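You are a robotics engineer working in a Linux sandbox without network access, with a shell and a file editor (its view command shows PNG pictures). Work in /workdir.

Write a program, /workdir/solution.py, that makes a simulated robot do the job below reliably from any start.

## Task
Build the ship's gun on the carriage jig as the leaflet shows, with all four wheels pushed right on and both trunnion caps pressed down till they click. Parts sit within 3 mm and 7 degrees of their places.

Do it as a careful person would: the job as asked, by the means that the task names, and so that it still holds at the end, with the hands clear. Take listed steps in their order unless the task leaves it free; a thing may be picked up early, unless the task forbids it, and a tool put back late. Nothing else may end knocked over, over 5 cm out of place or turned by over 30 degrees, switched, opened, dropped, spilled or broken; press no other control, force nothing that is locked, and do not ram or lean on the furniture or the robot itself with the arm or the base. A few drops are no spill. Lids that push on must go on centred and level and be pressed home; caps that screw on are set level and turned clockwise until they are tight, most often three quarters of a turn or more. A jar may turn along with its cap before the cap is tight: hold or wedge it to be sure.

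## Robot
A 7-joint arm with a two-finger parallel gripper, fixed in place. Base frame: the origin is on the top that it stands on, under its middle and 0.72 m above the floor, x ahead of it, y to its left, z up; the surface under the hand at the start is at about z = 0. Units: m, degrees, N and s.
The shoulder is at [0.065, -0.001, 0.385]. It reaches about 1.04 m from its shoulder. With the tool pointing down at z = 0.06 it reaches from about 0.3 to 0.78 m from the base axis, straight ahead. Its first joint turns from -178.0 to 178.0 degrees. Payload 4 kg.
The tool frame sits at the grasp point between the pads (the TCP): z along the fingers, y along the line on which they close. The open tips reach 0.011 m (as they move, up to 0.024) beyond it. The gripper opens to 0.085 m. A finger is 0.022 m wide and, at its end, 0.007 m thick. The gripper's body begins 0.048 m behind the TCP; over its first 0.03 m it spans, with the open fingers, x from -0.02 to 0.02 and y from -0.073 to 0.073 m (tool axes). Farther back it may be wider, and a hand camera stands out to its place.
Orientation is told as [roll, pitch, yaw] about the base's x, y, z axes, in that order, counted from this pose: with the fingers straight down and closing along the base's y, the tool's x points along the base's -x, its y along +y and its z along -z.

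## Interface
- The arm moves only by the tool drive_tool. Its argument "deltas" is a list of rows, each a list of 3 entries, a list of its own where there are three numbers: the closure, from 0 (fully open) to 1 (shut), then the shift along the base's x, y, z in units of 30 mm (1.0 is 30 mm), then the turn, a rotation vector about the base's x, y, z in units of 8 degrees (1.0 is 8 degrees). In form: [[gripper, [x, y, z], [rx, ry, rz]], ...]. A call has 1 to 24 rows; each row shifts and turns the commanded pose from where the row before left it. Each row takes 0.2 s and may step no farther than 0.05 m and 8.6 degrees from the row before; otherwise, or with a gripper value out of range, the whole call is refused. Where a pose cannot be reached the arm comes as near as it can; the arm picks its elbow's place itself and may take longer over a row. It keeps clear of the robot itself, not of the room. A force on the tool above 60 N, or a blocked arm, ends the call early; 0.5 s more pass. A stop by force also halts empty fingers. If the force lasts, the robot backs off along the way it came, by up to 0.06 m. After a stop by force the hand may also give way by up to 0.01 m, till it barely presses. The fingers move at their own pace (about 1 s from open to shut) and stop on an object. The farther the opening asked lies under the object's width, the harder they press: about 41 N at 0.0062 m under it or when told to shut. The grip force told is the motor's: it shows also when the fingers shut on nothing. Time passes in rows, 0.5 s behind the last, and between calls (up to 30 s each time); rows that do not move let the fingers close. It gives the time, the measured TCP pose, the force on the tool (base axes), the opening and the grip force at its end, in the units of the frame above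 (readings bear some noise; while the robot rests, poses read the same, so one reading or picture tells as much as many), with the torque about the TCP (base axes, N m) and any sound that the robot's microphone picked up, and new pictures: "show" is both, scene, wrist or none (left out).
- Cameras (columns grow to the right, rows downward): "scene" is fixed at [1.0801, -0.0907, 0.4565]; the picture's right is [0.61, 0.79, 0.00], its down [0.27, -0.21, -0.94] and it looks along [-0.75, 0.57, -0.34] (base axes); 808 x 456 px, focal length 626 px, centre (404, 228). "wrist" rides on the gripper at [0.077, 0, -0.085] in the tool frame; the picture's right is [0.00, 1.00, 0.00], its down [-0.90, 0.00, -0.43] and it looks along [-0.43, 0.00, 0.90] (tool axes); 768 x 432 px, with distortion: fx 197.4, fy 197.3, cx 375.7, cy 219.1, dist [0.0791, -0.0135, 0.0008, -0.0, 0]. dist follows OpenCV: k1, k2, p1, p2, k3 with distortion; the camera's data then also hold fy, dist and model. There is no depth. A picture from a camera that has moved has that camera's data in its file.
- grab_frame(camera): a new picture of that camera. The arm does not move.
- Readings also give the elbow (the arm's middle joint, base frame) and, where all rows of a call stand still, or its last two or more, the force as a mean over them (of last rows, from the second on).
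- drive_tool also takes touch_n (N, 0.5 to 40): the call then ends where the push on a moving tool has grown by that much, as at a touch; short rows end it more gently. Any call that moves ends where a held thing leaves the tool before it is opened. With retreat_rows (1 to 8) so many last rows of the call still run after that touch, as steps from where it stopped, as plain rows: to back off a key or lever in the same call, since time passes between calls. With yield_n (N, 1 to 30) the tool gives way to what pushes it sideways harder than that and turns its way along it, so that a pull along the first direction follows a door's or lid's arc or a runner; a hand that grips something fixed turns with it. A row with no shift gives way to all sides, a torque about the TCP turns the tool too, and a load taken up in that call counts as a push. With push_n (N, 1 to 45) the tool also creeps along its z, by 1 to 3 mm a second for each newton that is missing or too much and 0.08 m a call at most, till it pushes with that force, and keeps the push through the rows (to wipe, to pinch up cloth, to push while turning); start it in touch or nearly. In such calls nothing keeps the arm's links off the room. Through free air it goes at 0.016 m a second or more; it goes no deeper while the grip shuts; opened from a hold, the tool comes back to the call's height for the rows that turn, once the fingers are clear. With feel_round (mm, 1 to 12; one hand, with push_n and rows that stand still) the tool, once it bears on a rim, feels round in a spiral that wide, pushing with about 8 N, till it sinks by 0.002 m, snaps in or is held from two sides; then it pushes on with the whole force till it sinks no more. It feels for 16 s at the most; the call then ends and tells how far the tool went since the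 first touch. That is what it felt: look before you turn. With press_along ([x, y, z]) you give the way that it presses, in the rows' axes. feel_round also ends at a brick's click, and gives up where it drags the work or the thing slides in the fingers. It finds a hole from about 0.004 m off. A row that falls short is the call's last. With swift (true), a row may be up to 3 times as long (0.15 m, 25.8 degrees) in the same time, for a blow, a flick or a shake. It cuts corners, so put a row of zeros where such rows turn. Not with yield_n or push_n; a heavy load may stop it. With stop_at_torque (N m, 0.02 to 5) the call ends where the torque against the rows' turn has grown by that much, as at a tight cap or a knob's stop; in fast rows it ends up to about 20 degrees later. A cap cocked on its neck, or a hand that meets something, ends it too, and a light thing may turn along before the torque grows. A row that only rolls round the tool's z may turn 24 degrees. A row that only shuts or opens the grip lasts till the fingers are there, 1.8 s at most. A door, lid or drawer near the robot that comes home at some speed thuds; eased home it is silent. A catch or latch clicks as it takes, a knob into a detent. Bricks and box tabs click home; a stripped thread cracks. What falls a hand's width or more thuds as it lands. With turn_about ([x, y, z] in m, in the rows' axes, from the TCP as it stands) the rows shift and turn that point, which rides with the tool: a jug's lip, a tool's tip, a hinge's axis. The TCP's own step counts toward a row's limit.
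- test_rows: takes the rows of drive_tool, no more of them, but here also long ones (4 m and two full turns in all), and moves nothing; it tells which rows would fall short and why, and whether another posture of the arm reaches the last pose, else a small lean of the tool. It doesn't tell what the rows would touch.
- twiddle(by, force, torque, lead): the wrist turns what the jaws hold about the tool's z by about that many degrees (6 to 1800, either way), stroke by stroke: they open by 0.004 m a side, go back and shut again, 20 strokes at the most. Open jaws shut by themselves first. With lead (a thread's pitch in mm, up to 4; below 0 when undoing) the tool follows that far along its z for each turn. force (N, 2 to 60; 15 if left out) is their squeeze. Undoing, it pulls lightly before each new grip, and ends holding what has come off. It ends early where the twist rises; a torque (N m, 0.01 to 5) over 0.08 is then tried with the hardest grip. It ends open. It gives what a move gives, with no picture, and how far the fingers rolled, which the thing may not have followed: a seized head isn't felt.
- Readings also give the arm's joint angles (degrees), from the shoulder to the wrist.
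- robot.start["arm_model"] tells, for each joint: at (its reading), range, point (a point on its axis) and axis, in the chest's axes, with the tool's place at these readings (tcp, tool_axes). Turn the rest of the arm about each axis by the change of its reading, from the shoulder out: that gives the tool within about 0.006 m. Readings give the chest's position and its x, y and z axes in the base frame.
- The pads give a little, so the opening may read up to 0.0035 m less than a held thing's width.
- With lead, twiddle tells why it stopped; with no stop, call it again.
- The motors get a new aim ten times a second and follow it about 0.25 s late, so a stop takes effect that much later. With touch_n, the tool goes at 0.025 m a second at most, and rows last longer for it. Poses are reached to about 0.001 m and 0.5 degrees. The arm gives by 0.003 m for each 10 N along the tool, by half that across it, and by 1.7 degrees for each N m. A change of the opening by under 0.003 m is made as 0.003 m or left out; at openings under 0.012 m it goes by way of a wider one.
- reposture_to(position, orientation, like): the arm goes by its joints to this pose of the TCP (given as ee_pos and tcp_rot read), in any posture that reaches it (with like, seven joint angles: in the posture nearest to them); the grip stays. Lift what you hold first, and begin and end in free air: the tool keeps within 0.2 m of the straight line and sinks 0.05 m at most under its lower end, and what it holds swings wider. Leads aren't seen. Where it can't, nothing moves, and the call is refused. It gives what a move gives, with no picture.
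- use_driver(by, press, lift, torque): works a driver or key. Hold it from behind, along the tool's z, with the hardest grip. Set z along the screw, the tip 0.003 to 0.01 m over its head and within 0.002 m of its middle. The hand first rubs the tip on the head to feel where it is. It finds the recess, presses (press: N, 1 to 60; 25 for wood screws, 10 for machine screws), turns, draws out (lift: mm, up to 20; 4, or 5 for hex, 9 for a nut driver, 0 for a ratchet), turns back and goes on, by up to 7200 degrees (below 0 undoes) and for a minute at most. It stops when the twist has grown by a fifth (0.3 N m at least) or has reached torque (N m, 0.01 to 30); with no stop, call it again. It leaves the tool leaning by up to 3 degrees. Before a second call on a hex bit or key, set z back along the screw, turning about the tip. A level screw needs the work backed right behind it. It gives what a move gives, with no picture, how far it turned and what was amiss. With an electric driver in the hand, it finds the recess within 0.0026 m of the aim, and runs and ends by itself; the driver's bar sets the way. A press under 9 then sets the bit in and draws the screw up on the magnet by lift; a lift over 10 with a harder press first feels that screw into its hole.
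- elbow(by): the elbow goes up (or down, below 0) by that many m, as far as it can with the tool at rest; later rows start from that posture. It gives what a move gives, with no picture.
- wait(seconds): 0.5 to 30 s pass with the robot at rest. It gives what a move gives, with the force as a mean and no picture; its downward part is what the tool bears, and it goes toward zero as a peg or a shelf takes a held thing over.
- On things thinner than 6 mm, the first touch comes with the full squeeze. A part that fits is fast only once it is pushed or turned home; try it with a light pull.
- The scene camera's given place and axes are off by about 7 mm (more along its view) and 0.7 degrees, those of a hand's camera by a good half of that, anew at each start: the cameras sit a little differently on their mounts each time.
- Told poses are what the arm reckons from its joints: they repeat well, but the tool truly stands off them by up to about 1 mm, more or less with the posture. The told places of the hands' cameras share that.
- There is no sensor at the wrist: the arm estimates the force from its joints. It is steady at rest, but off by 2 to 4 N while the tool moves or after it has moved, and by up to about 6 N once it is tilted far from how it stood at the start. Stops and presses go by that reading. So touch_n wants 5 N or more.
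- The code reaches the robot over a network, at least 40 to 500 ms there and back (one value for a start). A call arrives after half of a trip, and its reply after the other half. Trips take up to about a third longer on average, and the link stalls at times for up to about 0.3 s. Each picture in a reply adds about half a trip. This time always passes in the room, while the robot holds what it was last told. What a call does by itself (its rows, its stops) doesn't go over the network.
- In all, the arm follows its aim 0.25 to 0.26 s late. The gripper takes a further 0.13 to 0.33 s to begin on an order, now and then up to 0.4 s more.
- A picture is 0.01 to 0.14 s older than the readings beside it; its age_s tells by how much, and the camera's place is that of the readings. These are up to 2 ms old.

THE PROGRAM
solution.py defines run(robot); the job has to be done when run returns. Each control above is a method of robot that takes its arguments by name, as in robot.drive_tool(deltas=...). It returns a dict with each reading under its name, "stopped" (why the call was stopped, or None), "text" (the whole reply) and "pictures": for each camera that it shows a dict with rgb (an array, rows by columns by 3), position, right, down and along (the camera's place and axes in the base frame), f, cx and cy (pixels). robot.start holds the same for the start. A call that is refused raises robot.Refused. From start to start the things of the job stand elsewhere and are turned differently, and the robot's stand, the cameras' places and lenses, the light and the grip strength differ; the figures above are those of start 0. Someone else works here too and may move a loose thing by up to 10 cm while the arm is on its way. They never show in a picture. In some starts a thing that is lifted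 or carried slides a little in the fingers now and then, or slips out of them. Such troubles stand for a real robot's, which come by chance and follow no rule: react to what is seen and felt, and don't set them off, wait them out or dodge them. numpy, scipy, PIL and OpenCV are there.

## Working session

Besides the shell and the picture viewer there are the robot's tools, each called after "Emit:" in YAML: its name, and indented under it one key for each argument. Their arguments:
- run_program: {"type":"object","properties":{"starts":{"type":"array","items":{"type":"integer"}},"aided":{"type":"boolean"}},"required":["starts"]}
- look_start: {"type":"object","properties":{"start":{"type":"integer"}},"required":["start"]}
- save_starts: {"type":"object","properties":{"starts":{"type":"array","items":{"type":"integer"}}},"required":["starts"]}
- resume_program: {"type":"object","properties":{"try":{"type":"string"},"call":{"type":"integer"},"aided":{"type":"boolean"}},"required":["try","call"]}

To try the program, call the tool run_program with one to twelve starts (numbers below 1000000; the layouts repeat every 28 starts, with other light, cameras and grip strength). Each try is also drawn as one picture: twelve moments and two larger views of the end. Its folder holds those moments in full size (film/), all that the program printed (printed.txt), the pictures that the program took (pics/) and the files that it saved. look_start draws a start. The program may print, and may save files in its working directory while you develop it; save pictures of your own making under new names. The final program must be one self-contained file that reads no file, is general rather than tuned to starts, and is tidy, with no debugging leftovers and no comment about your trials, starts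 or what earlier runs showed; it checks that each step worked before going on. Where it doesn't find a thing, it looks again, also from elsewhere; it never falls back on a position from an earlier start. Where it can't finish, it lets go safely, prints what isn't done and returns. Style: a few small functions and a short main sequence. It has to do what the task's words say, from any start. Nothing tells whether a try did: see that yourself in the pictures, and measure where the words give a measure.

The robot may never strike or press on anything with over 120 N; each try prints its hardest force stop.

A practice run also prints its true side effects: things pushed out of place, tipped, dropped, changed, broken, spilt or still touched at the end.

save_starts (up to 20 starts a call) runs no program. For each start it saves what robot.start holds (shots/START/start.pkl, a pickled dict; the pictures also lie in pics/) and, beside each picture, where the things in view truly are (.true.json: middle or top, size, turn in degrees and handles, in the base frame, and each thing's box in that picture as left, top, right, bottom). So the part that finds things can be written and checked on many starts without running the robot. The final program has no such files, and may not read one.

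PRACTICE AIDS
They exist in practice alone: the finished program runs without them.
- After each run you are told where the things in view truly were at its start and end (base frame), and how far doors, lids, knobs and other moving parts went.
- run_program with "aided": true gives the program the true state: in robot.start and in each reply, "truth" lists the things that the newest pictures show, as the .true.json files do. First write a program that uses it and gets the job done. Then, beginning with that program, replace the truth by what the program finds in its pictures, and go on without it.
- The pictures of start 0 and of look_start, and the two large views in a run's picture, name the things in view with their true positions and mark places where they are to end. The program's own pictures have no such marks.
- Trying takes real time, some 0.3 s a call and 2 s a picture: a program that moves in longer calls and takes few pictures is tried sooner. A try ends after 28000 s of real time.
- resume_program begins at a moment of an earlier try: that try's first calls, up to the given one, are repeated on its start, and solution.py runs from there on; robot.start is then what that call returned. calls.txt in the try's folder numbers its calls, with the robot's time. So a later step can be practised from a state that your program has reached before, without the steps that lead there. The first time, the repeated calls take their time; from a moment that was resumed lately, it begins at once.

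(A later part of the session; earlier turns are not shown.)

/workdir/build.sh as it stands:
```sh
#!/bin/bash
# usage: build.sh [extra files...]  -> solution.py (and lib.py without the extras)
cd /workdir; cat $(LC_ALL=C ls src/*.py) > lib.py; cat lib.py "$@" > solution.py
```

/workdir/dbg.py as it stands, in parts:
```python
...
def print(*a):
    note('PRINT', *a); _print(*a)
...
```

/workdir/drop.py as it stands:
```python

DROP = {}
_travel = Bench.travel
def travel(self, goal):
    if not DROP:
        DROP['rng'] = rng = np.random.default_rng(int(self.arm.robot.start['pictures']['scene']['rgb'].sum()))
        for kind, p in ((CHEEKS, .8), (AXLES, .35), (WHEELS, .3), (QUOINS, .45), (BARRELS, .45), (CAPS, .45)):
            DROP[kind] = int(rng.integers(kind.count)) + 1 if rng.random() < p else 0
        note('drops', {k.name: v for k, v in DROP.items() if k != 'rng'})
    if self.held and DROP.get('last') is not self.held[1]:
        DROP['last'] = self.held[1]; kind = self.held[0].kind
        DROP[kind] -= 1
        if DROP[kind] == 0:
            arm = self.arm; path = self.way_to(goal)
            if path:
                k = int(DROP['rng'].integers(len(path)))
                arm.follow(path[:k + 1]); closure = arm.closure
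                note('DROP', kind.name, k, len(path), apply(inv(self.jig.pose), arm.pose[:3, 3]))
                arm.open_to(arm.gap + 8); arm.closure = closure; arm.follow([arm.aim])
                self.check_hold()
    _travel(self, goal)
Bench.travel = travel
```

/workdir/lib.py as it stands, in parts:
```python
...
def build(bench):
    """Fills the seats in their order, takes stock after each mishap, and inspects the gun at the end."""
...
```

Emit:
run_program:
  starts: [22,23,24,25,27,11,13,16,18,54]
  aided: true

```text
start 22: the program ran to its end; ended at 843 s after 393 calls; force stops 0; side effects: none; picture: runs/032_start22/film.png
truly, at the start (base frame, m): axletree middle [0.335, 0.178, 0.019], turned 15.0 degrees; carriage cheek middle [0.23, 0.184, 0.036], turned 90.0 degrees; axletree middle [0.424, 0.446, 0.019], turned -16.0 degrees; carriage cheek middle [0.285, 0.184, 0.036], turned 90.0 degrees; carriage wheel middle [0.38, 0.54, 0.024], turned 90.0 degrees; carriage wheel middle [0.337, 0.66, 0.024], turned -18.0 degrees; carriage wheel middle [0.435, 0.54, 0.024], turned 90.0 degrees; carriage wheel middle [0.435, 0.602, 0.024], turned 90.0 degrees; quoin middle [0.461, 0.148, 0.021], turned -177.0 degrees; gun barrel middle [0.209, 0.65, 0.022], turned 74.0 degrees; trunnion cap middle [0.38, 0.675, 0.021], turned 90.0 degrees; trunnion cap middle [0.435, 0.675, 0.021], turned 90.0 degrees; carriage jig middle [0.305, 0.4, 0.027], turned 90.0 degrees; gun carriage board middle [0.34, 0.4, 0.014], turned 90.0 degrees
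truly, at the end (base frame, m): axletree middle [0.305, 0.444, 0.044], turned 90.0 degrees; carriage cheek middle [0.202, 0.367, 0.014], turned 123.0 degrees; axletree middle [0.305, 0.356, 0.044], turned -90.0 degrees; carriage cheek middle [0.285, 0.399, 0.071], turned 90.0 degrees; carriage wheel middle [0.38, 0.54, 0.025], turned 90.0 degrees; carriage wheel middle [0.337, 0.66, 0.025], turned -18.0 degrees; carriage wheel middle [0.435, 0.54, 0.025], turned 90.0 degrees; carriage wheel middle [0.435, 0.602, 0.025], turned 90.0 degrees; quoin middle [0.461, 0.148, 0.021], turned -177.0 degrees; gun barrel middle [0.209, 0.651, 0.022], turned 74.0 degrees; trunnion cap middle [0.38, 0.675, 0.021], turned 90.0 degrees; trunnion cap middle [0.435, 0.675, 0.021], turned 90.0 degrees; gun carriage leaflet middle [0.04, 0.435, 0.133], turned 91.0 degrees; carriage jig middle [0.305, 0.4, 0.027], turned 90.0 degrees; gun carriage board middle [0.34, 0.4, 0.014], turned 90.0 degrees
the cheek slipped out of the fingers
the left cheek is not in its place
Stopped: the right cheek could not be fitted. Not fitted: right cheek, front right wheel, rear right wheel, front left wheel, rear left wheel, quoin, barrel, left trunnion cap, right trunnion cap
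real 3639 cpu 531 calls 393 pics 123

start 23: the simulator could not run this start; take another

start 24: the program ran to its end; ended at 934 s after 385 calls; force stops 0; side effects: none; picture: runs/032_start24/film.png
truly, at the start (base frame, m): axletree middle [0.478, 0.083, 0.019], turned -96.0 degrees; carriage cheek middle [0.23, 0.184, 0.036], turned 90.0 degrees; axletree middle [0.329, -0.013, 0.01], turned -77.0 degrees; carriage cheek middle [0.285, 0.184, 0.036], turned 90.0 degrees; carriage wheel middle [0.38, 0.54, 0.024], turned 90.0 degrees; carriage wheel middle [0.38, 0.602, 0.024], turned 90.0 degrees; carriage wheel middle [0.435, 0.54, 0.024], turned 90.0 degrees; carriage wheel middle [0.47, 0.61, 0.024], turned -85.0 degrees; quoin middle [0.337, 0.135, 0.021], turned -107.0 degrees; gun barrel middle [0.26, 0.623, 0.028], turned 90.0 degrees; trunnion cap middle [0.38, 0.675, 0.021], turned 90.0 degrees; trunnion cap middle [0.435, 0.675, 0.021], turned 90.0 degrees
truly, at the end (base frame, m): axletree middle [0.305, 0.444, 0.044], turned -90.0 degrees; carriage cheek middle [0.23, 0.184, 0.036], turned 90.0 degrees; axletree middle [0.275, 0.375, 0.035], turned -83.0 degrees; carriage cheek middle [0.233, 0.366, 0.018], turned 72.0 degrees; carriage wheel middle [0.38, 0.54, 0.025], turned 90.0 degrees; carriage wheel middle [0.38, 0.602, 0.025], turned 90.0 degrees; carriage wheel middle [0.435, 0.54, 0.025], turned 90.0 degrees; carriage wheel middle [0.47, 0.61, 0.025], turned -85.0 degrees; quoin middle [0.337, 0.135, 0.021], turned -107.0 degrees; gun barrel middle [0.26, 0.624, 0.028], turned 90.0 degrees; trunnion cap middle [0.38, 0.675, 0.021], turned 90.0 degrees; trunnion cap middle [0.435, 0.675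, 0.021], turned 90.0 degrees; carriage jig middle [0.305, 0.4, 0.027], turned 90.0 degrees; gun carriage board middle [0.34, 0.4, 0.014], turned 90.0 degrees; gun carriage leaflet middle [0.08, 0.356, 0.138], turned 97.0 degrees
the cheek slipped out of the fingers
the arm was stopped on its way
the arm was stopped on its way
the arm was stopped on its way
the arm was stopped on its way
the arm was stopped on its way
the arm was stopped on its way
Stopped: the rear axletree could not be fitted. Not fitted: rear axletree, left cheek, right cheek, front right wheel, rear right wheel, front left wheel, rear left wheel, quoin, barrel, left trunnion cap, right trunnion cap
real 3485 cpu 505 calls 385 pics 155

start 25: the simulator could not run this start; take another

start 27: the program ran to its end; ended at 963 s after 599 calls; force stops 0; side effects: none; picture: runs/032_start27/film.png
truly, at the start (base frame, m): axletree middle [0.619, 0.511, 0.015], turned 30.0 degrees; carriage cheek middle [0.616, 0.23, 0.036], turned 180.0 degrees; axletree middle [0.465, 0.504, 0.016], turned 142.0 degrees; carriage cheek middle [0.616, 0.285, 0.036], turned 180.0 degrees; carriage wheel middle [0.26, 0.38, 0.024], turned 180.0 degrees; carriage wheel middle [0.175, 0.352, 0.024], turned -171.0 degrees; carriage wheel middle [0.239, 0.475, 0.024], turned 53.0 degrees; carriage wheel middle [0.176, 0.488, 0.024], turned 122.0 degrees; quoin middle [0.72, 0.409, 0.021], turned -87.0 degrees; gun barrel middle [0.214, 0.244, 0.022], turned 161.0 degrees; trunnion cap middle [0.125, 0.38, 0.021], turned 180.0 degrees; trunnion cap middle [0.125, 0.435, 0.021], turned -180.0 degrees; gun carriage leaflet middle [0.464, 0.042, 0.133], turned -180.0 degrees;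 carriage jig middle [0.4, 0.305, 0.027], turned 180.0 degrees; gun carriage board middle [0.4, 0.34, 0.014], turned 180.0 degrees
truly, at the end (base frame, m): axletree middle [0.445, 0.305, 0.044], turned 0.0 degrees; carriage cheek middle [0.402, 0.325, 0.071], turned 180.0 degrees; axletree middle [0.357, 0.305, 0.044], turned 180.0 degrees; carriage cheek middle [0.402, 0.285, 0.071], turned 180.0 degrees; carriage wheel middle [0.356, 0.27, 0.043], turned 0.0 degrees; carriage wheel middle [0.444, 0.27, 0.043], turned 180.0 degrees; carriage wheel middle [0.357, 0.34, 0.043], turned 180.0 degrees; carriage wheel middle [0.445, 0.34, 0.043], turned 180.0 degrees; quoin middle [0.449, 0.305, 0.06], turned 180.0 degrees; gun barrel middle [0.371, 0.305, 0.087], turned 180.0 degrees; trunnion cap middle [0.365, 0.285, 0.096], turned 180.0 degrees; trunnion cap middle [0.365, 0.325, 0.096], turned 179.0 degrees; carriage jig middle [0.4, 0.305, 0.027], turned 180.0 degrees; gun carriage board middle [0.4, 0.34, 0.014], turned 180.0 degrees; gun carriage leaflet middle [0.464, 0.042, 0.133], turned -180.0 degrees
the cheek slipped out of the fingers
the barrel slipped out of the fingers
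the trunnion cap slipped out of the fingers
the trunnion cap slipped out of the fingers
The gun is built.
real 3692 cpu 490 calls 599 pics 191

start 11: the program ran to its end; ended at 834 s after 496 calls; force stops 0; side effects: none; picture: runs/032_start11/film.png
truly, at the start (base frame, m): axletree middle [0.522, 0.158, 0.007], turned 98.0 degrees; carriage cheek middle [0.23, 0.184, 0.036], turned 90.0 degrees; axletree middle [0.397, 0.398, 0.019], turned -153.0 degrees; carriage cheek middle [0.285, 0.184, 0.036], turned 90.0 degrees; carriage wheel middle [0.34, 0.546, 0.024], turned 160.0 degrees; carriage wheel middle [0.353, 0.649, 0.024], turned 101.0 degrees; carriage wheel middle [0.435, 0.54, 0.024], turned 90.0 degrees; carriage wheel middle [0.464, 0.616, 0.024], turned -76.0 degrees; quoin middle [0.47, 0.326, 0.021], turned -169.0 degrees; gun barrel middle [0.26, 0.623, 0.028], turned 90.0 degrees; trunnion cap middle [0.38, 0.675, 0.021], turned 90.0 degrees; trunnion cap middle [0.435, 0.675, 0.021], turned 90.0 degrees; gun carriage leaflet middle [0.029, 0.491, 0.133], turned 82.0 degrees; carriage jig middle [0.305, 0.4, 0.027], turned 90.0 degrees; gun carriage board middle [0.34, 0.4, 0.014], turned 90.0 degrees
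truly, at the end (base frame, m): axletree middle [0.305, 0.356, 0.044], turned -90.0 degrees; carriage cheek middle [0.325, 0.399, 0.071], turned 90.0 degrees; axletree middle [0.305, 0.444, 0.044], turned 90.0 degrees; carriage cheek middle [0.285, 0.399, 0.071], turned 90.0 degrees; carriage wheel middle [0.34, 0.356, 0.044], turned 90.0 degrees; carriage wheel middle [0.341, 0.444, 0.043], turned -90.0 degrees; carriage wheel middle [0.27, 0.356, 0.044], turned 90.0 degrees; carriage wheel middle [0.27, 0.444, 0.043], turned -90.0 degrees; quoin middle [0.305, 0.35, 0.06], turned 90.0 degrees; gun barrel middle [0.306, 0.43, 0.087], turned 90.0 degrees; trunnion cap middle [0.285, 0.436, 0.096], turned -90.0 degrees; trunnion cap middle [0.325, 0.436, 0.096], turned -90.0 degrees; carriage jig middle [0.305, 0.4, 0.027], turned 90.0 degrees; gun carriage board middle [0.34, 0.4, 0.014], turned 90.0 degrees; gun carriage leaflet middle [0.029, 0.491, 0.133], turned 82.0 degrees
the quoin slipped out of the fingers
The gun is built.
real 3582 cpu 457 calls 496 pics 148

start 13: the program ran to its end; ended at 1257 s after 781 calls; force stops 0; side effects: none; picture: runs/032_start13/film.png
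truly, at the start (base frame, m): axletree middle [0.435, 0.406, 0.019], turned 77.0 degrees; carriage cheek middle [0.18, 0.234, 0.036], turned 90.0 degrees; axletree middle [0.432, 0.24, 0.019], turned 166.0 degrees; carriage cheek middle [0.235, 0.234, 0.036], turned 90.0 degrees; carriage wheel middle [0.297, 0.595, 0.024], turned 144.0 degrees; carriage wheel middle [0.276, 0.682, 0.024], turned 174.0 degrees; carriage wheel middle [0.452, 0.599, 0.024], turned 158.0 degrees; carriage wheel middle [0.405, 0.685, 0.024], turned -10.0 degrees; quoin middle [0.313, 0.303, 0.021], turned 137.0 degrees; gun barrel middle [0.16, 0.681, 0.022], turned -101.0 degrees; trunnion cap middle [0.33, 0.725, 0.021], turned 90.0 degrees; gun carriage leaflet middle [-0.017, 0.476, 0.133], turned 88.0 degrees; carriage jig middle [0.255, 0.45, 0.027], turned 90.0 degrees; gun carriage board middle [0.29, 0.45, 0.014], turned 90.0 degrees
truly, at the end (base frame, m): axletree middle [0.256, 0.494, 0.044], turned 90.0 degrees; carriage cheek middle [0.233, 0.45, 0.074], turned 89.0 degrees; axletree middle [0.245, 0.406, 0.045], turned 90.0 degrees; carriage cheek middle [0.175, 0.422, 0.017], turned 68.0 degrees; carriage wheel middle [0.297, 0.595, 0.024], turned 144.0 degrees; carriage wheel middle [0.276, 0.682, 0.024], turned 174.0 degrees; carriage wheel middle [0.452, 0.599, 0.024], turned 158.0 degrees; carriage wheel middle [0.405, 0.685, 0.024], turned -10.0 degrees; quoin middle [0.313, 0.303, 0.021], turned 137.0 degrees; gun barrel middle [0.161, 0.681, 0.022], turned -101.0 degrees; trunnion cap middle [0.331, 0.725, 0.021], turned 90.0 degrees; trunnion cap middle [0.386, 0.725, 0.021], turned 90.0 degrees; gun carriage board middle [0.29, 0.45, 0.014], turned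 90.0 degrees; carriage jig middle [0.256, 0.45, 0.027], turned 90.0 degrees; gun carriage leaflet middle [-0.017, 0.476, 0.133], turned 88.0 degrees
the axletree slipped out of the fingers
the cheek slipped out of the fingers
the left cheek did not go in
the left cheek did not go in
the left cheek did not go in
the left cheek did not go in
the left cheek is not in its place
Stopped: the left cheek could not be fitted. Not fitted: left cheek, right cheek, front right wheel, rear right wheel, front left wheel, rear left wheel, quoin, barrel, left trunnion cap, right trunnion cap
real 3981 cpu 486 calls 781 pics 238

start 16: the program ran to its end; ended at 904 s after 546 calls; force stops 0; side effects: none; picture: runs/032_start16/film.png
truly, at the start (base frame, m): axletree middle [0.332, 0.386, 0.019], turned -7.0 degrees; carriage cheek middle [0.18, 0.184, 0.036], turned 90.0 degrees; axletree middle [0.393, 0.066, 0.017], turned 15.0 degrees; carriage cheek middle [0.235, 0.184, 0.036], turned 90.0 degrees; carriage wheel middle [0.286, 0.566, 0.024], turned -7.0 degrees; carriage wheel middle [0.287, 0.66, 0.024], turned 170.0 degrees; carriage wheel middle [0.425, 0.564, 0.024], turned -54.0 degrees; carriage wheel middle [0.385, 0.602, 0.024], turned 90.0 degrees; quoin middle [0.39, 0.299, 0.021], turned -27.0 degrees; gun barrel middle [0.21, 0.624, 0.028], turned 90.0 degrees; trunnion cap middle [0.33, 0.675, 0.021], turned 90.0 degrees; trunnion cap middle [0.385, 0.675, 0.021], turned 90.0 degrees; gun carriage board middle [0.29, 0.4, 0.014], turned 90.0 degrees; carriage jig middle [0.255, 0.4, 0.027], turned 90.0 degrees
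truly, at the end (base frame, m): axletree middle [0.255, 0.444, 0.044], turned -90.0 degrees; carriage cheek middle [0.275, 0.399, 0.071], turned 90.0 degrees; axletree middle [0.255, 0.356, 0.044], turned -91.0 degrees; carriage cheek middle [0.235, 0.4, 0.071], turned 90.0 degrees; carriage wheel middle [0.29, 0.444, 0.043], turned -90.0 degrees; carriage wheel middle [0.22, 0.356, 0.043], turned 89.0 degrees; carriage wheel middle [0.22, 0.444, 0.043], turned -90.0 degrees; carriage wheel middle [0.29, 0.356, 0.044], turned -91.0 degrees; quoin middle [0.255, 0.351, 0.06], turned 90.0 degrees; gun barrel middle [0.257, 0.43, 0.087], turned 89.0 degrees; trunnion cap middle [0.235, 0.437, 0.096], turned 89.0 degrees; trunnion cap middle [0.275, 0.436, 0.096], turned -90.0 degrees; carriage jig middle [0.255, 0.4, 0.027], turned 90.0 degrees; gun carriage board middle [0.29, 0.4, 0.014], turned 90.0 degrees; gun carriage leaflet middle [-0.028, 0.464, 0.133], turned 101.0 degrees
the cheek slipped out of the fingers
the wheel slipped out of the fingers
The gun is built.
real 3647 cpu 456 calls 546 pics 163

start 18: the simulator could not run this start; take another

start 54: the simulator could not run this start; take another
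```

```bash
cd /workdir; uptime; free -m; ls runs | tail -12
grep -v "seated 0.00" runs/032_start22/x_notes.txt | sed -n '/DROP/,$p' | cut -c1-190 | head -70
```

```text
 00:18:08 up 16:39,  0 users,  load average: 0.00, 0.66, 6.04
               total        used        free      shared  buff/cache   available
Mem:            3984         331        3687          13         179        3653
Swap:              0           0           0
030_start36
031_start36
032_start11
032_start13
032_start16
032_start18
032_start22
032_start23
032_start24
032_start25
032_start27
032_start54
 88 p31  DROP cheek 7 14 [-66.3  20.1 113.7]
 91 p31  PRINT the cheek slipped out of the fingers
113 p41    jig [-0.0  0.1 -0.1] 0.53 1
113 p41    check front axletree [-0.1  0.1 -0.3 -0.0  0.3  0.1] apart 0.37 seated 0.64 free 0.66
113 p41    check rear axletree [-0.2  0.1 -0.4 -0.3  0.9 -0.1] apart 0.76 seated 0.33 free 0.34
113 p41    check left cheek [-0.8  2.6  1.1  2.1  0.8  3.1] apart 6.19 seated 0.01 free 0.01
113 p41  ['jig', 'cheek', 'barrel', 'quoin', 'trunnion cap', 'trunnion cap', 'axletree*', 'axletree*', 'wheel', 'wheel', 'wheel', 'wheel', 'cheek']
113 p41  plan left cheek 0.64 [-14.0   0.0 -42.9   0.0   0.0 180.0] 23 23
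126 p45  picked cheek [-0.2  0.1  0.1  0.1 -0.3 -0.2] 8.70 19.40
129 p46    slid [ 0.0 -0.2 -0.3 -0.5 -0.5  0.5] 0.24 wide [-0.8 -0.8  0.6 -1.4  1.2  0.9] 0.29 TRUE [ 2.4  0.2 -4.4 19.6]
129 p46    stays [-0.1 -0.0 -0.1] 0.55
131 p47    slid [ 0.0  0.0  3.3 -0.2  0.3  0.1] 0.28 wide [ 0.3  0.8  1.1 -0.5  1.5 -0.8] 0.31 TRUE [ 2.4  0.7 -6.3 23.8]
131 p47    stays [ 0.3 -0.1 -0.1] 0.52
138 p47    at [ 0.3 -0.1  1.5] [-1.6 -4.1 24.4]
138 p47    at [ 0.3 -0.1  1.5] [-1.6 -4.1 24.4]
139 p47    at [ 0.1 -0.1 -2.8] [-0.9 -2.0 17.4]
139 p47    at [ 0.1 -0.1 -2.8] [-0.9 -2.0 17.4]
145 p49    jig [ 0.1 -0.4  0.1] 0.49 1
145 p49    lost cheek 0.02
145 p49  PRINT the left cheek is not in its place
167 p59    jig [-0.0  0.3  0.2] 0.49 1
167 p59    check front axletree [ 0.5 -0.1  1.9 -3.5 -7.3 -0.3] apart 5.07 seated 0.31 free 0.64
167 p59    check rear axletree [-0.1 -0.1 -0.2 -0.4  1.1 -0.2] apart 0.72 seated 0.58 free 0.64
167 p59  ['jig', 'barrel', 'quoin', 'trunnion cap', 'trunnion cap', 'axletree', 'axletree*', 'wheel', 'wheel', 'wheel', 'wheel', 'cheek', 'cheek']
167 p59  plan front axletree 1.27 [  0.0   0.0 -37.4   0.0   0.0 -90.0] 28 28
183 p63  picked axletree [ 0.0 -0.2  0.4  0.1 -0.0  0.0] 14.10 22.00
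186 p64    slid [-0.1  0.3  0.4 -0.1 -0.4 -0.2] 0.62 wide [-0.3  0.3  0.6 -0.3 -0.7 -0.2] 0.62 TRUE [ 0.3  0.4 -0.1 -0.3]
186 p64    stays [-0.1  0.5  0.3] 0.58
188 p65    slid [0.0 0.0 0.1 0.0 0.1 0.0] 0.61 wide [-0.0  0.1  0.1  0.2  0.1  0.0] 0.60 TRUE [ 0.5 -0.1 -0.3 -0.3]
188 p65    stays [-0.2  0.4  0.3] 0.55
190 p65    at [-0.2  0.8  5.1] [ 0.8 -2.4  0.9]
190 p65    at [-0.2  0.8  5.1] [ 0.8 -2.4  0.9]
191 p65    at [-0.1 -0.8  0.9] [-0.9 -2.9  1.8]
191 p65    at [-0.1 -0.8  0.9] [-0.9 -2.9  1.8]
197 p67    jig [ 0.0 -0.1 -0.1] 0.65 1
197 p67    check front axletree [ 0.1 -0.1  0.8  2.9  0.0  0.0] apart 3.20 seated 0.50 free 0.71
197 p67  plan left cheek 0.77 [-15.0   0.0 -42.8  23.5   0.0 178.5] 23 23
209 p71  picked cheek [ 0.1  0.3 -0.2 -0.0  0.0 -0.1] 8.70 15.80
212 p72    slid [ 0.7  0.1  2.9  0.1 -1.1  0.1] 0.55 wide [-0.9  0.1  1.8  0.1  0.7  0.1] 0.42 TRUE [0.7 0.4 3.2 0.9]
212 p72    stays [ 0.1 -0.1  0.1] 0.36
214 p73    slid [-0.0  0.1  0.1 -0.0 -0.1 -0.1] 0.57 wide [-0.1  0.1  0.3 -0.0 -0.2 -0.1] 0.57 TRUE [-0.4  0.1 -0.1 -0.1]
214 p73    stays [ 0.0 -0.1  0.1] 0.38
217 p73    at [ 0.2 -0.2  0.4] [ 1.3 -2.3  3.5]
217 p73    at [ 0.2 -0.2  0.4] [ 1.3 -2.3  3.5]
223 p75    jig [-0.0 -0.2  0.2] 0.53 1
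223 p75    check left cheek [-0.2  0.0  0.1  0.2  0.1 -0.0] apart 0.33 seated 0.64 free 0.66
227 p77  drag cheek [217.3 379.6  13.6] [ -6.9 -39.4   0.0] (array([ 0., -0.,  0.]), np.float64(-100.0))
231 p77    on top [ 0.1 -0.1 -0.2] [-0.3 -2.2  3.2]
232 p77    dragged [ -6.7 -38.3  -0.1] [-0.6  0.6  5.3]
241 p81  drag cheek [210.3 340.7  13.6] [  6.9 -39.4   0.0] (array([ 0., -0.,  0.]), np.float64(-80.00000000000003))
245 p81    on top [ 0.9  0.1 -0.2] [ 1.4 -2.3  4.0]
246 p81    dragged [  7.3 -39.9   0.0] [-0.6 -1.6  4.5]
255 p85  drag cheek [216.6 302.2  13.6] [-6.9 39.4  0.0] (array([ 0., -0.,  0.]), np.float64(100.0))
259 p85    on top [ 0.4  1.0 -0.1] [ 0.5 -0.9  5.2]
260 p85    dragged [-5.2 39.6  0.0] [ 2.0 -3.2  6.1]
269 p89  drag cheek [210.5 339.5  13.5] [  6.9 -39.4   0.0] (array([ 0., -0.,  0.]), np.float64(-80.00000000000003))
273 p89    on top [-0.3 -1.2  0.1] [ 0.4 -1.7  4.2]
274 p89    dragged [  5.5 -38.1  -0.2] [0.0 0.2 5.3]
283 p93  drag cheek [216.6 302.0  13.6] [-6.9 39.4  0.0] (array([ 0., -0.,  0.]), np.float64(100.0))
287 p93    on top [-1.3 -0.0 -0.4] [ 0.3 -2.4  4.5]
288 p93    dragged [-8.4 38.1 -0.2] [ 1.0 -3.9  6.1]
297 p97  drag cheek [209.4 339.6  13.5] [  6.9 -39.4   0.0] (array([ 0., -0.,  0.]), np.float64(-80.00000000000003))
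301 p97    on top [ 0.2 -0.4  0.0] [ 0.2 -2.1  3.2]
302 p97    dragged [  7.1 -38.7  -0.1] [-0.1 -0.9  4.1]
311 p101 drag cheek [216.1 300.9  13.6] [-6.9 39.4  0.0] (array([ 0., -0.,  0.]), np.float64(100.0))
315 p101   on top [1.3 0.1 0.1] [ 0.1 -1.1  3.5]
316 p101   dragged [-5.6 37.2 -0.0] [ 0.4 -4.0  6.6]
325 p105 drag cheek [209.0 337.1  13.5] [  6.9 -39.4   0.0] (array([ 0., -0.,  0.]), np.float64(-80.00000000000003))
329 p105   on top [-0.5 -0.3  0.0] [-0.8 -2.5  3.7]
330 p105   dragged [  5.7 -39.4  -0.4] [-0.1  0.3  3.2]
```

```bash
cd /workdir && for s in 24 13; do echo "=== $s"; grep -v "seated 0.00" runs/032_start$s/x_notes.txt | sed -n '/DROP cheek/,$p' | grep -v "stays\| at \[" | cut -c1-170 | head -64; done
```

```text
=== 24
 96 p31  DROP cheek 9 14 [-12.8  19.7 112.6]
 99 p31  PRINT the cheek slipped out of the fingers
121 p41    jig [ 0.0  0.2 -0.2] 0.37 5
121 p41    check rear axletree [ 0.0  0.3 -0.4 -0.1  0.9 -0.4] apart 0.83 seated 0.25 free 0.27
121 p41    check front axletree [-0.2 -0.0 -0.7 -0.4  0.1  0.4] apart 1.09 seated 0.45 free 0.51
121 p41    check left cheek [-1.4  1.5  2.3  1.1  1.1  0.7] apart 3.90 seated 0.08 free 0.19
129 p45    check left cheek [-1.1  1.1  4.2  2.5  1.3  1.7] apart 6.03 seated 0.11 free 0.19
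137 p49    hunt cheek [281.5 388.7  43.3] [0.06, 0.14]
178 p69    jig [-0.0 -0.2  0.1] 0.35 5
178 p69    check rear axletree [-0.2 -0.1  0.0 -1.0 -0.6  0.4] apart 1.08 seated 0.01 free 0.01
178 p69    lost axletree 0.01
178 p69    check front axletree [-0.2  0.0 -0.3  0.1  0.6  0.3] apart 0.52 seated 0.59 free 0.63
178 p69    check left cheek [-0.3  2.4 -1.5  1.9  1.4 -1.0] apart 3.49 seated 0.01 free 0.01
178 p69    check rear axletree [-0.2 -0.1  0.0 -1.0 -0.6  0.4] apart 1.08 seated 0.01 free 0.01
186 p73    check rear axletree [-0.2 -0.1  0.0 -1.0 -0.6  0.4] apart 1.08 seated 0.01 free 0.01
227 p93    jig [ 0.1 -0.1  0.0] 0.53 1
227 p93    check front axletree [-0.3 -0.1 -0.3 -0.0  0.6  0.3] apart 0.54 seated 0.59 free 0.62
227 p93    check rear axletree [ 0.0  1.1  1.1 -1.2 -0.9  0.8] apart 2.53 seated 0.01 free 0.02
227 p93  ['jig', 'cheek', 'barrel', 'quoin', 'trunnion cap', 'trunnion cap', 'axletree*', 'wheel', 'wheel', 'wheel', 'wheel', 'cheek', 'axletree']
231 p95  drag axletree [274.0 374.9  35.2] [ -6.9 -39.4   0.0] (array([14.7721163 , -2.60472266,  0.        ]), np.float64(-100.0))
233 p95  !! [0.2892, 0.3947, 0.0984] [0.7, 1.1, 0.2] None [14.0, 84.3, -85.3, 111.9, 92.4, 76.4, 175.8]  can: row 17 (row 17: joint 7 at its end (1 is at the shoulder); s
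j
233 p95  PRINT the arm was stopped on its way
235 p95  !! [0.291, 0.3911, 0.1209] [1.5, -0.6, -0.2] None [13.5, 82.5, -87.9, 112.5, 90.5, 78.3, 175.3]  can: row 1 (row 1: joint 7 at its end (1 is at the shoulder); sh
joi
257 p105   jig [-0.1  0.2  0.0] 0.59 1
257 p105   check front axletree [ 0.0 -0.1 -0.5 -0.3 -0.5  0.2] apart 0.79 seated 0.59 free 0.64
257 p105 ['jig', 'cheek', 'barrel', 'quoin', 'trunnion cap', 'trunnion cap', 'axletree*', 'wheel', 'wheel', 'wheel', 'wheel', 'cheek', 'axletree']
261 p107 drag axletree [273.9 375.0  35.1] [ -6.9 -39.4   0.0] (array([14.7721163 , -2.60472266,  0.        ]), np.float64(-100.0))
263 p107 !! [0.2897, 0.398, 0.0987] [1.2, 0.1, 0.4] None [15.8, 82.9, -84.0, 109.8, 90.4, 76.5, 175.3]  can: row 17 (row 17: joint 7 at its end (1 is at the shoulder); sh
j
263 p107 PRINT the arm was stopped on its way
287 p117   jig [-0.0  0.0  0.0] 0.59 1
287 p117   check front axletree [ 0.1 -0.0 -0.6 -0.2 -0.8  0.2] apart 0.90 seated 0.58 free 0.63
287 p117 ['jig', 'cheek', 'barrel', 'quoin', 'trunnion cap', 'trunnion cap', 'axletree*', 'wheel', 'wheel', 'wheel', 'wheel', 'cheek', 'axletree']
291 p119 drag axletree [274.0 375.0  35.1] [ -6.9 -39.4   0.0] (array([14.7721163 , -2.60472266,  0.        ]), np.float64(-100.0))
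293 p119 !! [0.2928, 0.3971, 0.099] [0.0, -0.4, -0.4] None [15.5, 84.0, -85.3, 109.5, 90.9, 78.3, 175.3]  can: row 17 (row 17: joint 7 at its end (1 is at the shoulder); 
j
293 p119 PRINT the arm was stopped on its way
317 p129   jig [-0.1  0.0  0.0] 0.59 1
317 p129   check front axletree [ 0.1 -0.1 -0.4 -0.4 -0.7  0.2] apart 0.76 seated 0.59 free 0.63
317 p129 ['jig', 'cheek', 'barrel', 'quoin', 'trunnion cap', 'trunnion cap', 'axletree*', 'wheel', 'wheel', 'wheel', 'wheel', 'cheek', 'axletree']
321 p131 drag axletree [273.9 374.9  35.2] [ -6.9 -39.4   0.0] (array([14.7721163 , -2.60472266,  0.        ]), np.float64(-100.0))
323 p131 !! [0.2894, 0.3956, 0.0996] [1.6, 0.4, 0.1] None [15.8, 84.2, -85.7, 110.2, 91.3, 79.0, 175.3]  can: row 17 (row 17: joint 7 at its end (1 is at the shoulder); s
j
323 p131 PRINT the arm was stopped on its way
347 p141   jig [ 0.1 -0.0 -0.0] 0.59 1
347 p141   check front axletree [-0.0 -0.2 -0.5 -0.4 -0.2  0.2] apart 0.86 seated 0.59 free 0.64
347 p141 ['jig', 'cheek', 'barrel', 'quoin', 'trunnion cap', 'trunnion cap', 'axletree*', 'wheel', 'wheel', 'wheel', 'wheel', 'cheek', 'axletree']
351 p143 drag axletree [274.0 374.9  35.1] [ -6.9 -39.4   0.0] (array([14.7721163 , -2.60472266,  0.        ]), np.float64(-100.0))
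353 p143 !! [0.2926, 0.3986, 0.0987] [0.8, -0.3, -0.6] None [15.5, 84.7, -85.9, 109.1, 91.0, 78.8, 175.2]  can: row 17 (row 17: joint 7 at its end (1 is at the shoulder);
j
353 p143 PRINT the arm was stopped on its way
377 p153   jig [-0.0  0.0  0.0] 0.59 1
377 p153   check front axletree [ 0.1 -0.1 -0.5 -0.4 -0.8  0.2] apart 0.86 seated 0.58 free 0.62
377 p153 ['jig', 'cheek', 'barrel', 'quoin', 'trunnion cap', 'trunnion cap', 'axletree*', 'wheel', 'wheel', 'wheel', 'wheel', 'cheek', 'axletree']
381 p155 drag axletree [274.0 374.9  35.1] [ -6.9 -39.4   0.0] (array([14.7721163 , -2.60472266,  0.        ]), np.float64(-100.0))
383 p155 !! [0.2897, 0.3968, 0.0988] [0.9, 0.8, -0.1] None [15.8, 84.8, -86.1, 109.9, 91.5, 79.4, 175.4]  can: row 17 (row 17: joint 7 at its end (1 is at the shoulder); 
j
383 p155 PRINT the arm was stopped on its way
383 p155 PRINT Stopped: the rear axletree could not be fitted. Not fitted: rear axletree, left cheek, right cheek, front right wheel, rear right wheel, front left wheel, 
385 p155 !! [0.2907, 0.3941, 0.1341] [-0.7, 1.1, -0.9] None [15.6, 87.1, -95.4, 109.6, 90.4, 88.8, 175.5]  can: row 2 (row 2: joint 7 at its end (1 is at the shoulder); s
joi
385 p155 PRINT real 3485 cpu 505 calls 385 pics 155
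=== 13
189 p63  DROP cheek 9 14 [-13.5  20.6 112.7]
192 p63  PRINT the cheek slipped out of the fingers
214 p73    jig [ 0.0  0.1 -0.1] 0.46 1
214 p73    check front axletree [ 0.0 -0.0 -0.0  0.2 -0.3 -0.1] apart 0.22 seated 0.71 free 0.72
214 p73    check rear axletree [ 1.8 -2.1  5.1 -4.9  0.8  1.6] apart 9.56 seated 0.12 free 0.14
214 p73    check left cheek [ 1.0  3.9  1.0  3.8 -2.7 -0.4] apart 5.54 seated 0.01 free 0.03
214 p73  ['jig', 'cheek', 'barrel', 'quoin', 'trunnion cap', 'trunnion cap', 'axletree*', 'wheel', 'wheel', 'wheel', 'wheel', 'axletree*', 'cheek']
214 p73  plan left cheek 0.19 [-14.0   0.0 -42.9   0.0   0.0 180.0] 23 23
229 p77  picked cheek [ 0.4 -0.1 -0.2 -0.3  0.3  0.1] 8.80 21.40
232 p78    slid [-0.0  0.3 -0.1  0.3  0.0  0.1] 0.55 wide [-0.0  0.3 -0.1  0.4  0.1  0.1] 0.56 TRUE [ 0.3  0.7  0.2 -0.3]
234 p79    slid [ 0.0 -0.0  0.1  0.1 -0.0 -0.0] 0.57 wide [ 0.0  0.0  0.0  0.1  0.1 -0.0] 0.58 TRUE [ 0.4 -0.4  0.4 -0.0]
243 p81    jig [ 0.2 -0.2  0.2] 0.39 1
245 p82    slid [-0.0 -0.1 -0.4  0.0  0.0  0.1] 0.47 wide [ 0.0  0.1 -2.7  0.0 -1.3 -0.1] 0.48 TRUE [ 0.7 -0.3 -0.1  2.7]
247 p83    slid [-0.0  0.0 -0.9 -0.1 -0.6 -0.1] 0.54 wide [ 0.1  0.1 -2.2 -0.2 -1.4 -0.2] 0.54 TRUE [ 0.7  0.1 -0.1  2.8]
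256 p85    jig [-0.3 -0.1 -0.1] 0.35 5
258 p86    slid [-0.0  0.0  0.1  0.0 -0.4  0.0] 0.50 wide [ 0.3  0.1 -0.5 -0.0 -1.8 -0.1] 0.53 TRUE [ 0.4 -0.2  0.8  2.7]
260 p87    slid [ 0.1  0.1 -1.0 -0.0 -0.9 -0.1] 0.51 wide [ 0.2  0.2 -1.3  0.0 -0.7 -0.2] 0.51 TRUE [ 0.5 -0.1  1.0  1.8]
271 p89    jig [ 0.1 -0.0  0.1] 0.34 5
273 p90    slid [ 0.1 -0.0 -0.8 -0.0 -0.9  0.0] 0.49 wide [ 0.1 -0.0  0.3  0.0 -1.8  0.1] 0.50 TRUE [ 0.2 -0.3  1.2  2.7]
275 p91    slid [ 0.0 -0.0 -0.0  0.0 -0.1 -0.0] 0.51 wide [ 0.2 -0.0  0.5  0.0 -0.6 -0.0] 0.51 TRUE [ 0.7 -0.3  2.5  1.9]
285 p93    jig [-0.0 -0.0  0.1] 0.35 5
285 p93  PRINT the left cheek did not go in
287 p94    slid [-0.2 -0.1  1.9 -0.0 -1.2  0.1] 0.58 wide [ 0.2 -0.0  1.6 -0.1 -3.4  0.0] 0.67 TRUE [ 0.5 -0.0  1.4  2.9]
316 p106   jig [ 0.1  0.4 -0.1] 0.42 1
316 p106   check front axletree [ 0.7 -0.2  1.0  0.3 -7.1  0.1] apart 2.69 seated 0.48 free 0.68
316 p106   check rear axletree [ 0.6  4.7  0.7  1.6 -0.7  0.4] apart 5.02 seated 0.21 free 0.28
316 p106 ['jig', 'cheek', 'barrel', 'quoin', 'trunnion cap', 'trunnion cap', 'axletree*', 'wheel', 'wheel', 'wheel', 'wheel', 'axletree*', 'cheek']
316 p106 plan left cheek 0.00 [-14.0   0.0 -42.9   0.0   0.0 180.0] 23 23
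330 p110 picked cheek [ 0.0 -0.0 -0.3 -0.1 -0.5 -0.1] 8.80 21.80
333 p111   slid [-0.0  0.3  0.1  0.2 -0.0  0.0] 0.55 wide [-0.0  0.3 -0.1  0.4  0.1  0.0] 0.56 TRUE [-0.2 -0.0 -0.1 -0.1]
335 p112   slid [ 0.0  0.1 -0.1  0.1  0.0 -0.1] 0.62 wide [ 0.2  0.1 -0.3  0.1  0.1 -0.1] 0.62 TRUE [ 0.6  0.6  0.4 -0.2]
351 p114   jig [-0.1 -0.3 -0.0] 0.36 5
353 p115   slid [ 0.0 -0.1 -0.3  0.0 -1.1  0.2] 0.53 wide [ 0.4  0.1 -1.0 -0.1 -3.6  0.0] 0.59 TRUE [ 0.0 -0.2 -0.4  2.7]
355 p116   slid [-0.0 -0.0  0.6 -0.1 -1.2 -0.0] 0.53 wide [ 0.3  0.1 -0.3 -0.1 -2.7 -0.1] 0.57 TRUE [ 0.8 -0.3 -0.5  1.6]
368 p118   jig [ 0.2 -0.4  0.3] 0.39 1
370 p119   slid [-0.0 -0.0 -0.6  0.0 -0.4  0.0] 0.46 wide [ 0.4  0.1 -1.3  0.1 -3.9 -0.1] 0.57 TRUE [ 0.9  0.6 -1.6  2.8]
372 p120   slid [ 0.1  0.0 -0.1  0.2 -0.8 -0.0] 0.53 wide [ 0.5  0.1 -1.1  0.3 -3.0 -0.2] 0.57 TRUE [ 0.9  0.3 -0.4  2.8]
381 p122   jig [-0.2  0.1 -0.3] 0.35 5
383 p123   slid [-0.1 -0.1  1.0 -0.1 -1.0  0.1] 0.52 wide [ 0.4  0.1 -0.9 -0.1 -3.6 -0.1] 0.59 TRUE [ 0.1  0.1 -0.8  2.9]
385 p124   slid [ 0.1  0.1 -0.6 -0.0 -1.1 -0.1] 0.53 wide [ 0.4  0.3 -1.8 -0.1 -2.6 -0.3] 0.57 TRUE [ 1.1  0.3 -2.1  2.7]
397 p126   jig [ 0.0 -0.1 -0.0] 0.34 5
397 p126 PRINT the left cheek did not go in
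399 p127   slid [-0.3  0.0  2.5 -0.1 -1.5 -0.1] 0.57 wide [-0.2  0.1  2.4 -0.1 -1.6 -0.1] 0.57 TRUE [0.5 0.0 5.0 3.8]
428 p139   jig [ 0.4  0.3 -0.0] 0.49 1
428 p139   check front axletree [ 0.2 -0.2 -0.1  0.2 -0.4  0.1] apart 0.36 seated 0.70 free 0.72
428 p139   check rear axletree [ 0.3  3.1  0.6  5.2 -0.9  1.0] apart 5.20 seated 0.19 free 0.21
428 p139 ['jig', 'cheek', 'barrel', 'quoin', 'trunnion cap', 'trunnion cap', 'axletree*', 'wheel', 'wheel', 'wheel', 'wheel', 'axletree*', 'cheek']
428 p139 plan left cheek 0.00 [-14.0   0.0 -42.9   0.0   0.0 180.0] 23 23
442 p143 picked cheek [ 0.2 -0.5 -0.1 -0.1  0.1  0.0] 8.80 22.90
445 p144   slid [-0.1  0.3 17.6 -0.3 -0.1  0.0] 0.64 wide [ 0.0  1.7  4.1  1.7  2.5 -0.7] 0.30 TRUE [-0.6  0.2 18.5  0.9]
447 p145   slid [-0.2  0.0  0.3 -0.0 -0.1  0.0] 0.67 wide [-0.5 -0.0  0.8 -0.0 -0.2  0.0] 0.68 TRUE [-0.5  0.4  0.3 -0.3]
456 p147   jig [-0.3 -0.2  0.2] 0.33 5
458 p148   slid [-0.5 -0.1 -0.3  0.0 -1.6  0.1] 0.54 wide [-1.0 -0.1 -0.3  0.3 -3.5  0.0] 0.62 TRUE [-1.1  0.1 -0.7  2.6]
460 p149   slid [-0.4  0.0 -0.5  0.0 -1.4 -0.0] 0.61 wide [-0.7  0.0  0.1  0.2 -1.7 -0.1] 0.62 TRUE [-0.3  0.3 -0.7  1.8]
470 p151   jig [-0.0  0.0 -0.0] 0.33 5
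472 p152   slid [-0.2 -0.1  0.6  0.1 -0.4  0.1] 0.50 wide [-1.2  0.1  0.1 -0.1 -3.9 -0.0] 0.57 TRUE [-0.3  0.2 -0.2  2.8]
474 p153   slid [-0.6  0.0 -0.3 -0.1 -1.8 -0.0] 0.57 wide [-1.0  0.1 -0.7  0.0 -3.3 -0.1] 0.63 TRUE [-0.6  0.7 -1.1  2.6]
486 p155   jig [-0.0  0.1 -0.0] 0.33 5
488 p156   slid [-0.4 -0.0 -0.2  0.0 -1.2 -0.0] 0.55 wide [-0.4  0.0 -1.2  0.4 -3.2 -0.1] 0.61 TRUE [ 0.0  0.1 -1.6  2.8]
490 p157   slid [-0.3  0.0 -0.1  0.0 -1.2 -0.0] 0.60 wide [-0.2  0.1 -0.8  0.1 -2.4 -0.1] 0.64 TRUE [ 0.7 -0.2 -1.4  1.8]
502 p159   jig [ 0.1 -0.1  0.1] 0.36 5
502 p159 PRINT the left cheek did not go in
504 p160   slid [-0.4 -0.0 -0.4  0.0 -1.5  0.1] 0.63 wide [-0.3  0.1 -1.7  0.3 -3.4 -0.1] 0.75 TRUE [ 0.4  0.1 -2.4  2.7]
533 p172   jig [0.0 0.4 0.0] 0.41 1
```

```bash
cd /workdir && for s in 27 16 11; do echo "=== $s"; grep "DROP\|PRINT\|regrip\|drag \|hunt\|lost\|replan\|rival\|!!" runs/032_start$s/x_notes.txt | cut -c1-150; done; ls -la runs/032_start23 runs/032_start54 | head -20; tail -3 runs/032_start23/x_notes.txt
```

```text
=== 27
 51 p19  regrip axletree 9.89 [-14.0   0.0 -30.0   0.0  35.0   0.0] 74 74
139 p46  DROP cheek 7 17 [-120.8   40.5  163.8]
142 p46  PRINT the cheek slipped out of the fingers
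306 p100 regrip quoin 6.16 [  3.3   0.0 -41.1   0.0  23.0   0.0] 36 36
366 p119 DROP barrel 6 15 [ 91.5  57.2 150.7]
369 p119 PRINT the barrel slipped out of the fingers
479 p152 DROP trunnion cap 6 13 [169.4 -85.9 114.1]
482 p152 PRINT the trunnion cap slipped out of the fingers
518 p166 !! [0.2314, 0.3921, 0.0604] [0.4, 0.1, 0.9] stopped in row 2: the held thing left the tool; the commanded pose is 
519 p166 PRINT the trunnion cap slipped out of the fingers
597 p191 PRINT The gun is built.
599 p191 PRINT real 3692 cpu 490 calls 599 pics 191
=== 16
126 p39  DROP cheek 7 17 [-104.7   39.5  163.3]
129 p39  PRINT the cheek slipped out of the fingers
252 p79  DROP wheel 3 21 [251.2 -30.2 124.4]
255 p79  PRINT the wheel slipped out of the fingers
306 p98  regrip wheel 15.76 [ -0.0  20.9 -10.3  35.2 -35.2  84.9] 45 45
470 p141 regrip trunnion cap 2.91 [ -3.2   0.0 -27.7   0.0   8.0   0.0] 23 23
544 p163 PRINT The gun is built.
546 p163 PRINT real 3647 cpu 456 calls 546 pics 163
=== 11
 54 p19  regrip axletree 15.39 [-20.0   0.0 -24.0   0.0  55.0   0.0] 74 74
290 p90  DROP quoin 18 20 [-55.2  -0.0 112.3]
293 p90  PRINT the quoin slipped out of the fingers
341 p108 regrip trunnion cap 2.84 [ -3.2   0.0 -27.7   0.0   8.0   0.0] 23 23
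418 p126 regrip trunnion cap 4.27 [ -6.4   0.0 -29.0   0.0  15.0   0.0] 23 23
494 p148 PRINT The gun is built.
496 p148 PRINT real 3582 cpu 457 calls 496 pics 148
runs/032_start23:
total 152
drwxr-xr-x  4 agent agent   4096 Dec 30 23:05 .
drwxr-xr-x 83 agent agent   4096 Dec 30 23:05 ..
drwxr-xr-x  2 agent agent  20480 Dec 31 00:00 .link
drwxr-xr-x  2 agent agent  12288 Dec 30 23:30 pics
-rw-r--r--  1 agent agent     74 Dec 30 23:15 printed.txt
-rw-r--r--  1 agent agent 100898 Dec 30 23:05 solution.py
-rw-r--r--  1 agent agent   5974 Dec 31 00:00 x_notes.txt

runs/032_start54:
total 160
drwxr-xr-x  4 agent agent   4096 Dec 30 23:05 .
drwxr-xr-x 83 agent agent   4096 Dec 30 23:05 ..
drwxr-xr-x  2 agent agent  20480 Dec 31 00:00 .link
drwxr-xr-x  2 agent agent  12288 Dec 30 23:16 pics
-rw-r--r--  1 agent agent     70 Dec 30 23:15 printed.txt
-rw-r--r--  1 agent agent 100898 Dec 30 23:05 solution.py
-rw-r--r--  1 agent agent   8915 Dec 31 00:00 x_notes.txt
281 p103   on top [ 1.4 -0.1  0.3] [1.4 0.6 5.2]
282 p103   dragged [38.5 14.3  0.4] [-2.7 -0.9  3.9]
287 p105 regrip cheek 15.78 [ -12.0   20.3  -23.5  -33.8 -107.3  107.3] 61 61
```

```bash
cd /workdir && for s in 23 25 18 54; do echo "=== $s"; cat runs/032_start$s/printed.txt; grep "DROP\|PRINT\|regrip\|drag \|hunt\|lost\|replan\|rival\|!!\|plan " runs/032_start$s/x_notes.txt | cut -c1-130 | tail -22; ls -la --time-style=full-iso runs/032_start$s/x_notes.txt; done; python3 - <<'E'
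import time,numpy as np
t=time.process_time(); a=np.random.rand(1000,1000); 
for _ in range(10): a@a
s=0
for i in range(5_000_000): s+=i
print(time.process_time()-t)
E
```

```text
=== 23
the cheek slipped out of the fingers
the cheek did not follow the fingers
 22 p10  plan front axletree 1.07 [  0.0   0.0 -35.7   0.0   0.0 -90.0] 28 28
 48 p18  regrip axletree 12.90 [-17.3   0.0 -27.3   0.0  45.0   0.0] 74 74
 70 p25  plan rear axletree 0.72 [  0.0   0.0 -35.7   0.0   0.0 -90.0] 28 28
 96 p33  plan left cheek 0.11 [-14.0   0.0 -42.9   0.0   0.0 180.0] 23 23
126 p41  plan right cheek 0.40 [-14.5   0.0 -42.9  12.6   0.0 179.6] 23 23
140 p45  DROP cheek 10 17 [-40.3   2.9 162.6]
143 p45  PRINT the cheek slipped out of the fingers
179 p62    hunt cheek [205.1 425.9  40.6] [0.13, 0.24]
187 p66    hunt cheek [225.8 317.6  13.3] [0.06, 0.09]
228 p86  drag cheek [229.1 349.4  17.5] [40.0  0.0  0.0] (array([ 0., -0.,  0.]), np.float64(0.0))
242 p90  drag cheek [267.1 351.4  17.9] [40.0  0.0  0.0] (array([ 0., -0.,  0.]), np.float64(0.0))
252 p92    rival 18.73 0.07 0.13
252 p92    lost cheek 0.13
252 p92  PRINT the cheek did not follow the fingers
277 p103 drag cheek [272.3 353.6  13.5] [37.6 13.7  0.0] (array([ 0., -0.,  0.]), np.float64(19.999999999999993))
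287 p105 regrip cheek 15.78 [ -12.0   20.3  -23.5  -33.8 -107.3  107.3] 61 61
-rw-r--r-- 1 agent agent 5974 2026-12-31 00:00:33.221658975 +0000 runs/032_start23/x_notes.txt
=== 25
the axletree slipped out of the fingers
the cheek slipped out of the fingers
the wheel slipped out of the fingers
the wheel did not stay as it was put down
 24 p11  plan front axletree 0.72 [  0.0   0.0 -35.7   0.0   0.0 -90.0] 28 28
 38 p15  DROP axletree 0 12 [  53.1 -111.4   86.0]
 41 p15  PRINT the axletree slipped out of the fingers
 63 p25  plan front axletree 0.72 [  0.0   0.0 -35.7   0.0   0.0 -90.0] 28 28
 89 p33  plan rear axletree 1.05 [  0.0   0.0 -35.7   0.0   0.0 -90.0] 28 28
116 p41  plan left cheek 1.18 [-22.0   0.0 -42.9   0.0   0.0 180.0] 23 23
141 p49  plan right cheek 2.00 [-31.0   0.0 -42.8  23.5   0.0 178.5] 23 23
154 p53  DROP cheek 16 17 [ 29.5 -20.2 106.0]
157 p53  PRINT the cheek slipped out of the fingers
179 p63  plan front right wheel 2.50 [ -0.0   8.7 -14.7   7.9  -7.9  89.8] 45 45
209 p72  plan rear right wheel 2.31 [ -0.0   9.1 -17.2   7.9  -7.9  89.8] 45 45
235 p81  plan front left wheel 1.83 [ -0.0   8.7 -14.7   7.9   7.9 -89.8] 45 45
251 p85  DROP wheel 7 22 [ 170.6 -103.3  150.6]
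254 p85  PRINT the wheel slipped out of the fingers
275 p95  regrip wheel 0.00 [  0.0   0.0 -23.9   0.0   0.0   0.0] 24 24
298 p102   lost wheel 0.08
298 p102 PRINT the wheel did not stay as it was put down
320 p112 plan front left wheel 1.83 [ -0.0   8.7 -14.7   7.9   7.9 -89.8] 45 45
-rw-r--r-- 1 agent agent 8337 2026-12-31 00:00:31.501658912 +0000 runs/032_start25/x_notes.txt
=== 18
the cheek slipped out of the fingers
the quoin slipped out of the fingers
 24 p11  plan front axletree 0.72 [  0.0   0.0 -35.7   0.0   0.0 -90.0] 28 28
 51 p19  plan rear axletree 1.56 [ -0.0   2.4 -37.2   6.3  -6.3  89.8] 28 28
 82 p27  plan left cheek 0.52 [-14.0   0.0 -42.9   0.0   0.0 180.0] 23 23
109 p35  plan right cheek 1.39 [-15.0   0.0 -42.8  23.5   0.0 178.5] 23 23
123 p39  DROP cheek 13 17 [ 12.9 -19.3 162.9]
126 p39  PRINT the cheek slipped out of the fingers
147 p49  plan front right wheel 1.89 [ -0.0   8.7 -14.7   7.9  -7.9  89.8] 45 45
177 p58  plan rear right wheel 2.31 [ -0.0   9.1 -17.2   7.9  -7.9  89.8] 45 45
205 p67  plan front left wheel 2.48 [ -0.0   9.1 -17.2   7.9   7.9 -89.8] 45 45
232 p76  plan rear left wheel 1.97 [  0.0  -6.0 -16.0   0.0   0.0 -90.0] 45 45
260 p85  plan quoin 2.16 [ 13.0   0.0 -38.6   0.0   0.0 180.0] 36 36
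274 p89  DROP quoin 19 20 [-57.6   0.3 115.5]
277 p89  PRINT the quoin slipped out of the fingers
299 p99  plan barrel 3.50 [ 59.5   0.0 -17.4   0.0   0.0   0.0] 40.50 40.50
328 p107 plan left trunnion cap 2.80 [  0.0  -5.0 -23.8   0.0   0.0  90.0] 48 48
-rw-r--r-- 1 agent agent 8798 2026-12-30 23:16:47.901563021 +0000 runs/032_start18/x_notes.txt
=== 54
the axletree is not where it was
the quoin slipped out of the fingers
 23 p11  plan front axletree 0.72 [  0.0   0.0 -35.7   0.0   0.0 -90.0] 28 28
 50 p19  plan rear axletree 0.72 [  0.0   0.0 -35.7   0.0   0.0 -90.0] 28 28
 54 p21    lost axletree 0.00
 54 p21  PRINT the axletree is not where it was
 76 p31  plan rear axletree 0.72 [  0.0   0.0 -35.7   0.0   0.0 -90.0] 28 28
105 p39  plan left cheek 0.00 [-14.0   0.0 -42.9   0.0   0.0 180.0] 23 23
131 p47  plan right cheek 0.65 [-14.0   0.0 -42.9   0.0   0.0 180.0] 23 23
157 p55  plan front right wheel 1.89 [ -0.0   8.7 -14.7   7.9  -7.9  89.8] 45 45
184 p64  plan rear right wheel 2.31 [ -0.0   9.1 -17.2   7.9  -7.9  89.8] 45 45
210 p73  plan front left wheel 2.48 [ -0.0   9.1 -17.2   7.9   7.9 -89.8] 45 45
241 p82  plan rear left wheel 3.68 [  0.0  -6.0 -18.5   0.0   0.0  90.0] 45 37
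274 p91  plan quoin 0.60 [ 11.0   0.0 -36.6   0.0   0.0 180.0] 36 36
288 p95  DROP quoin 10 29 [-224.1  -17.7  132.3]
291 p95  PRINT the quoin slipped out of the fingers
313 p105 regrip quoin 12.89 [  5.0 -14.5 -28.5 -35.2  35.2  84.9] 64 64
337 p112 plan quoin 0.60 [ 11.0   0.0 -36.6   0.0   0.0 180.0] 36 36
-rw-r--r-- 1 agent agent 8915 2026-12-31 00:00:20.409658507 +0000 runs/032_start54/x_notes.txt
0.979177703
```

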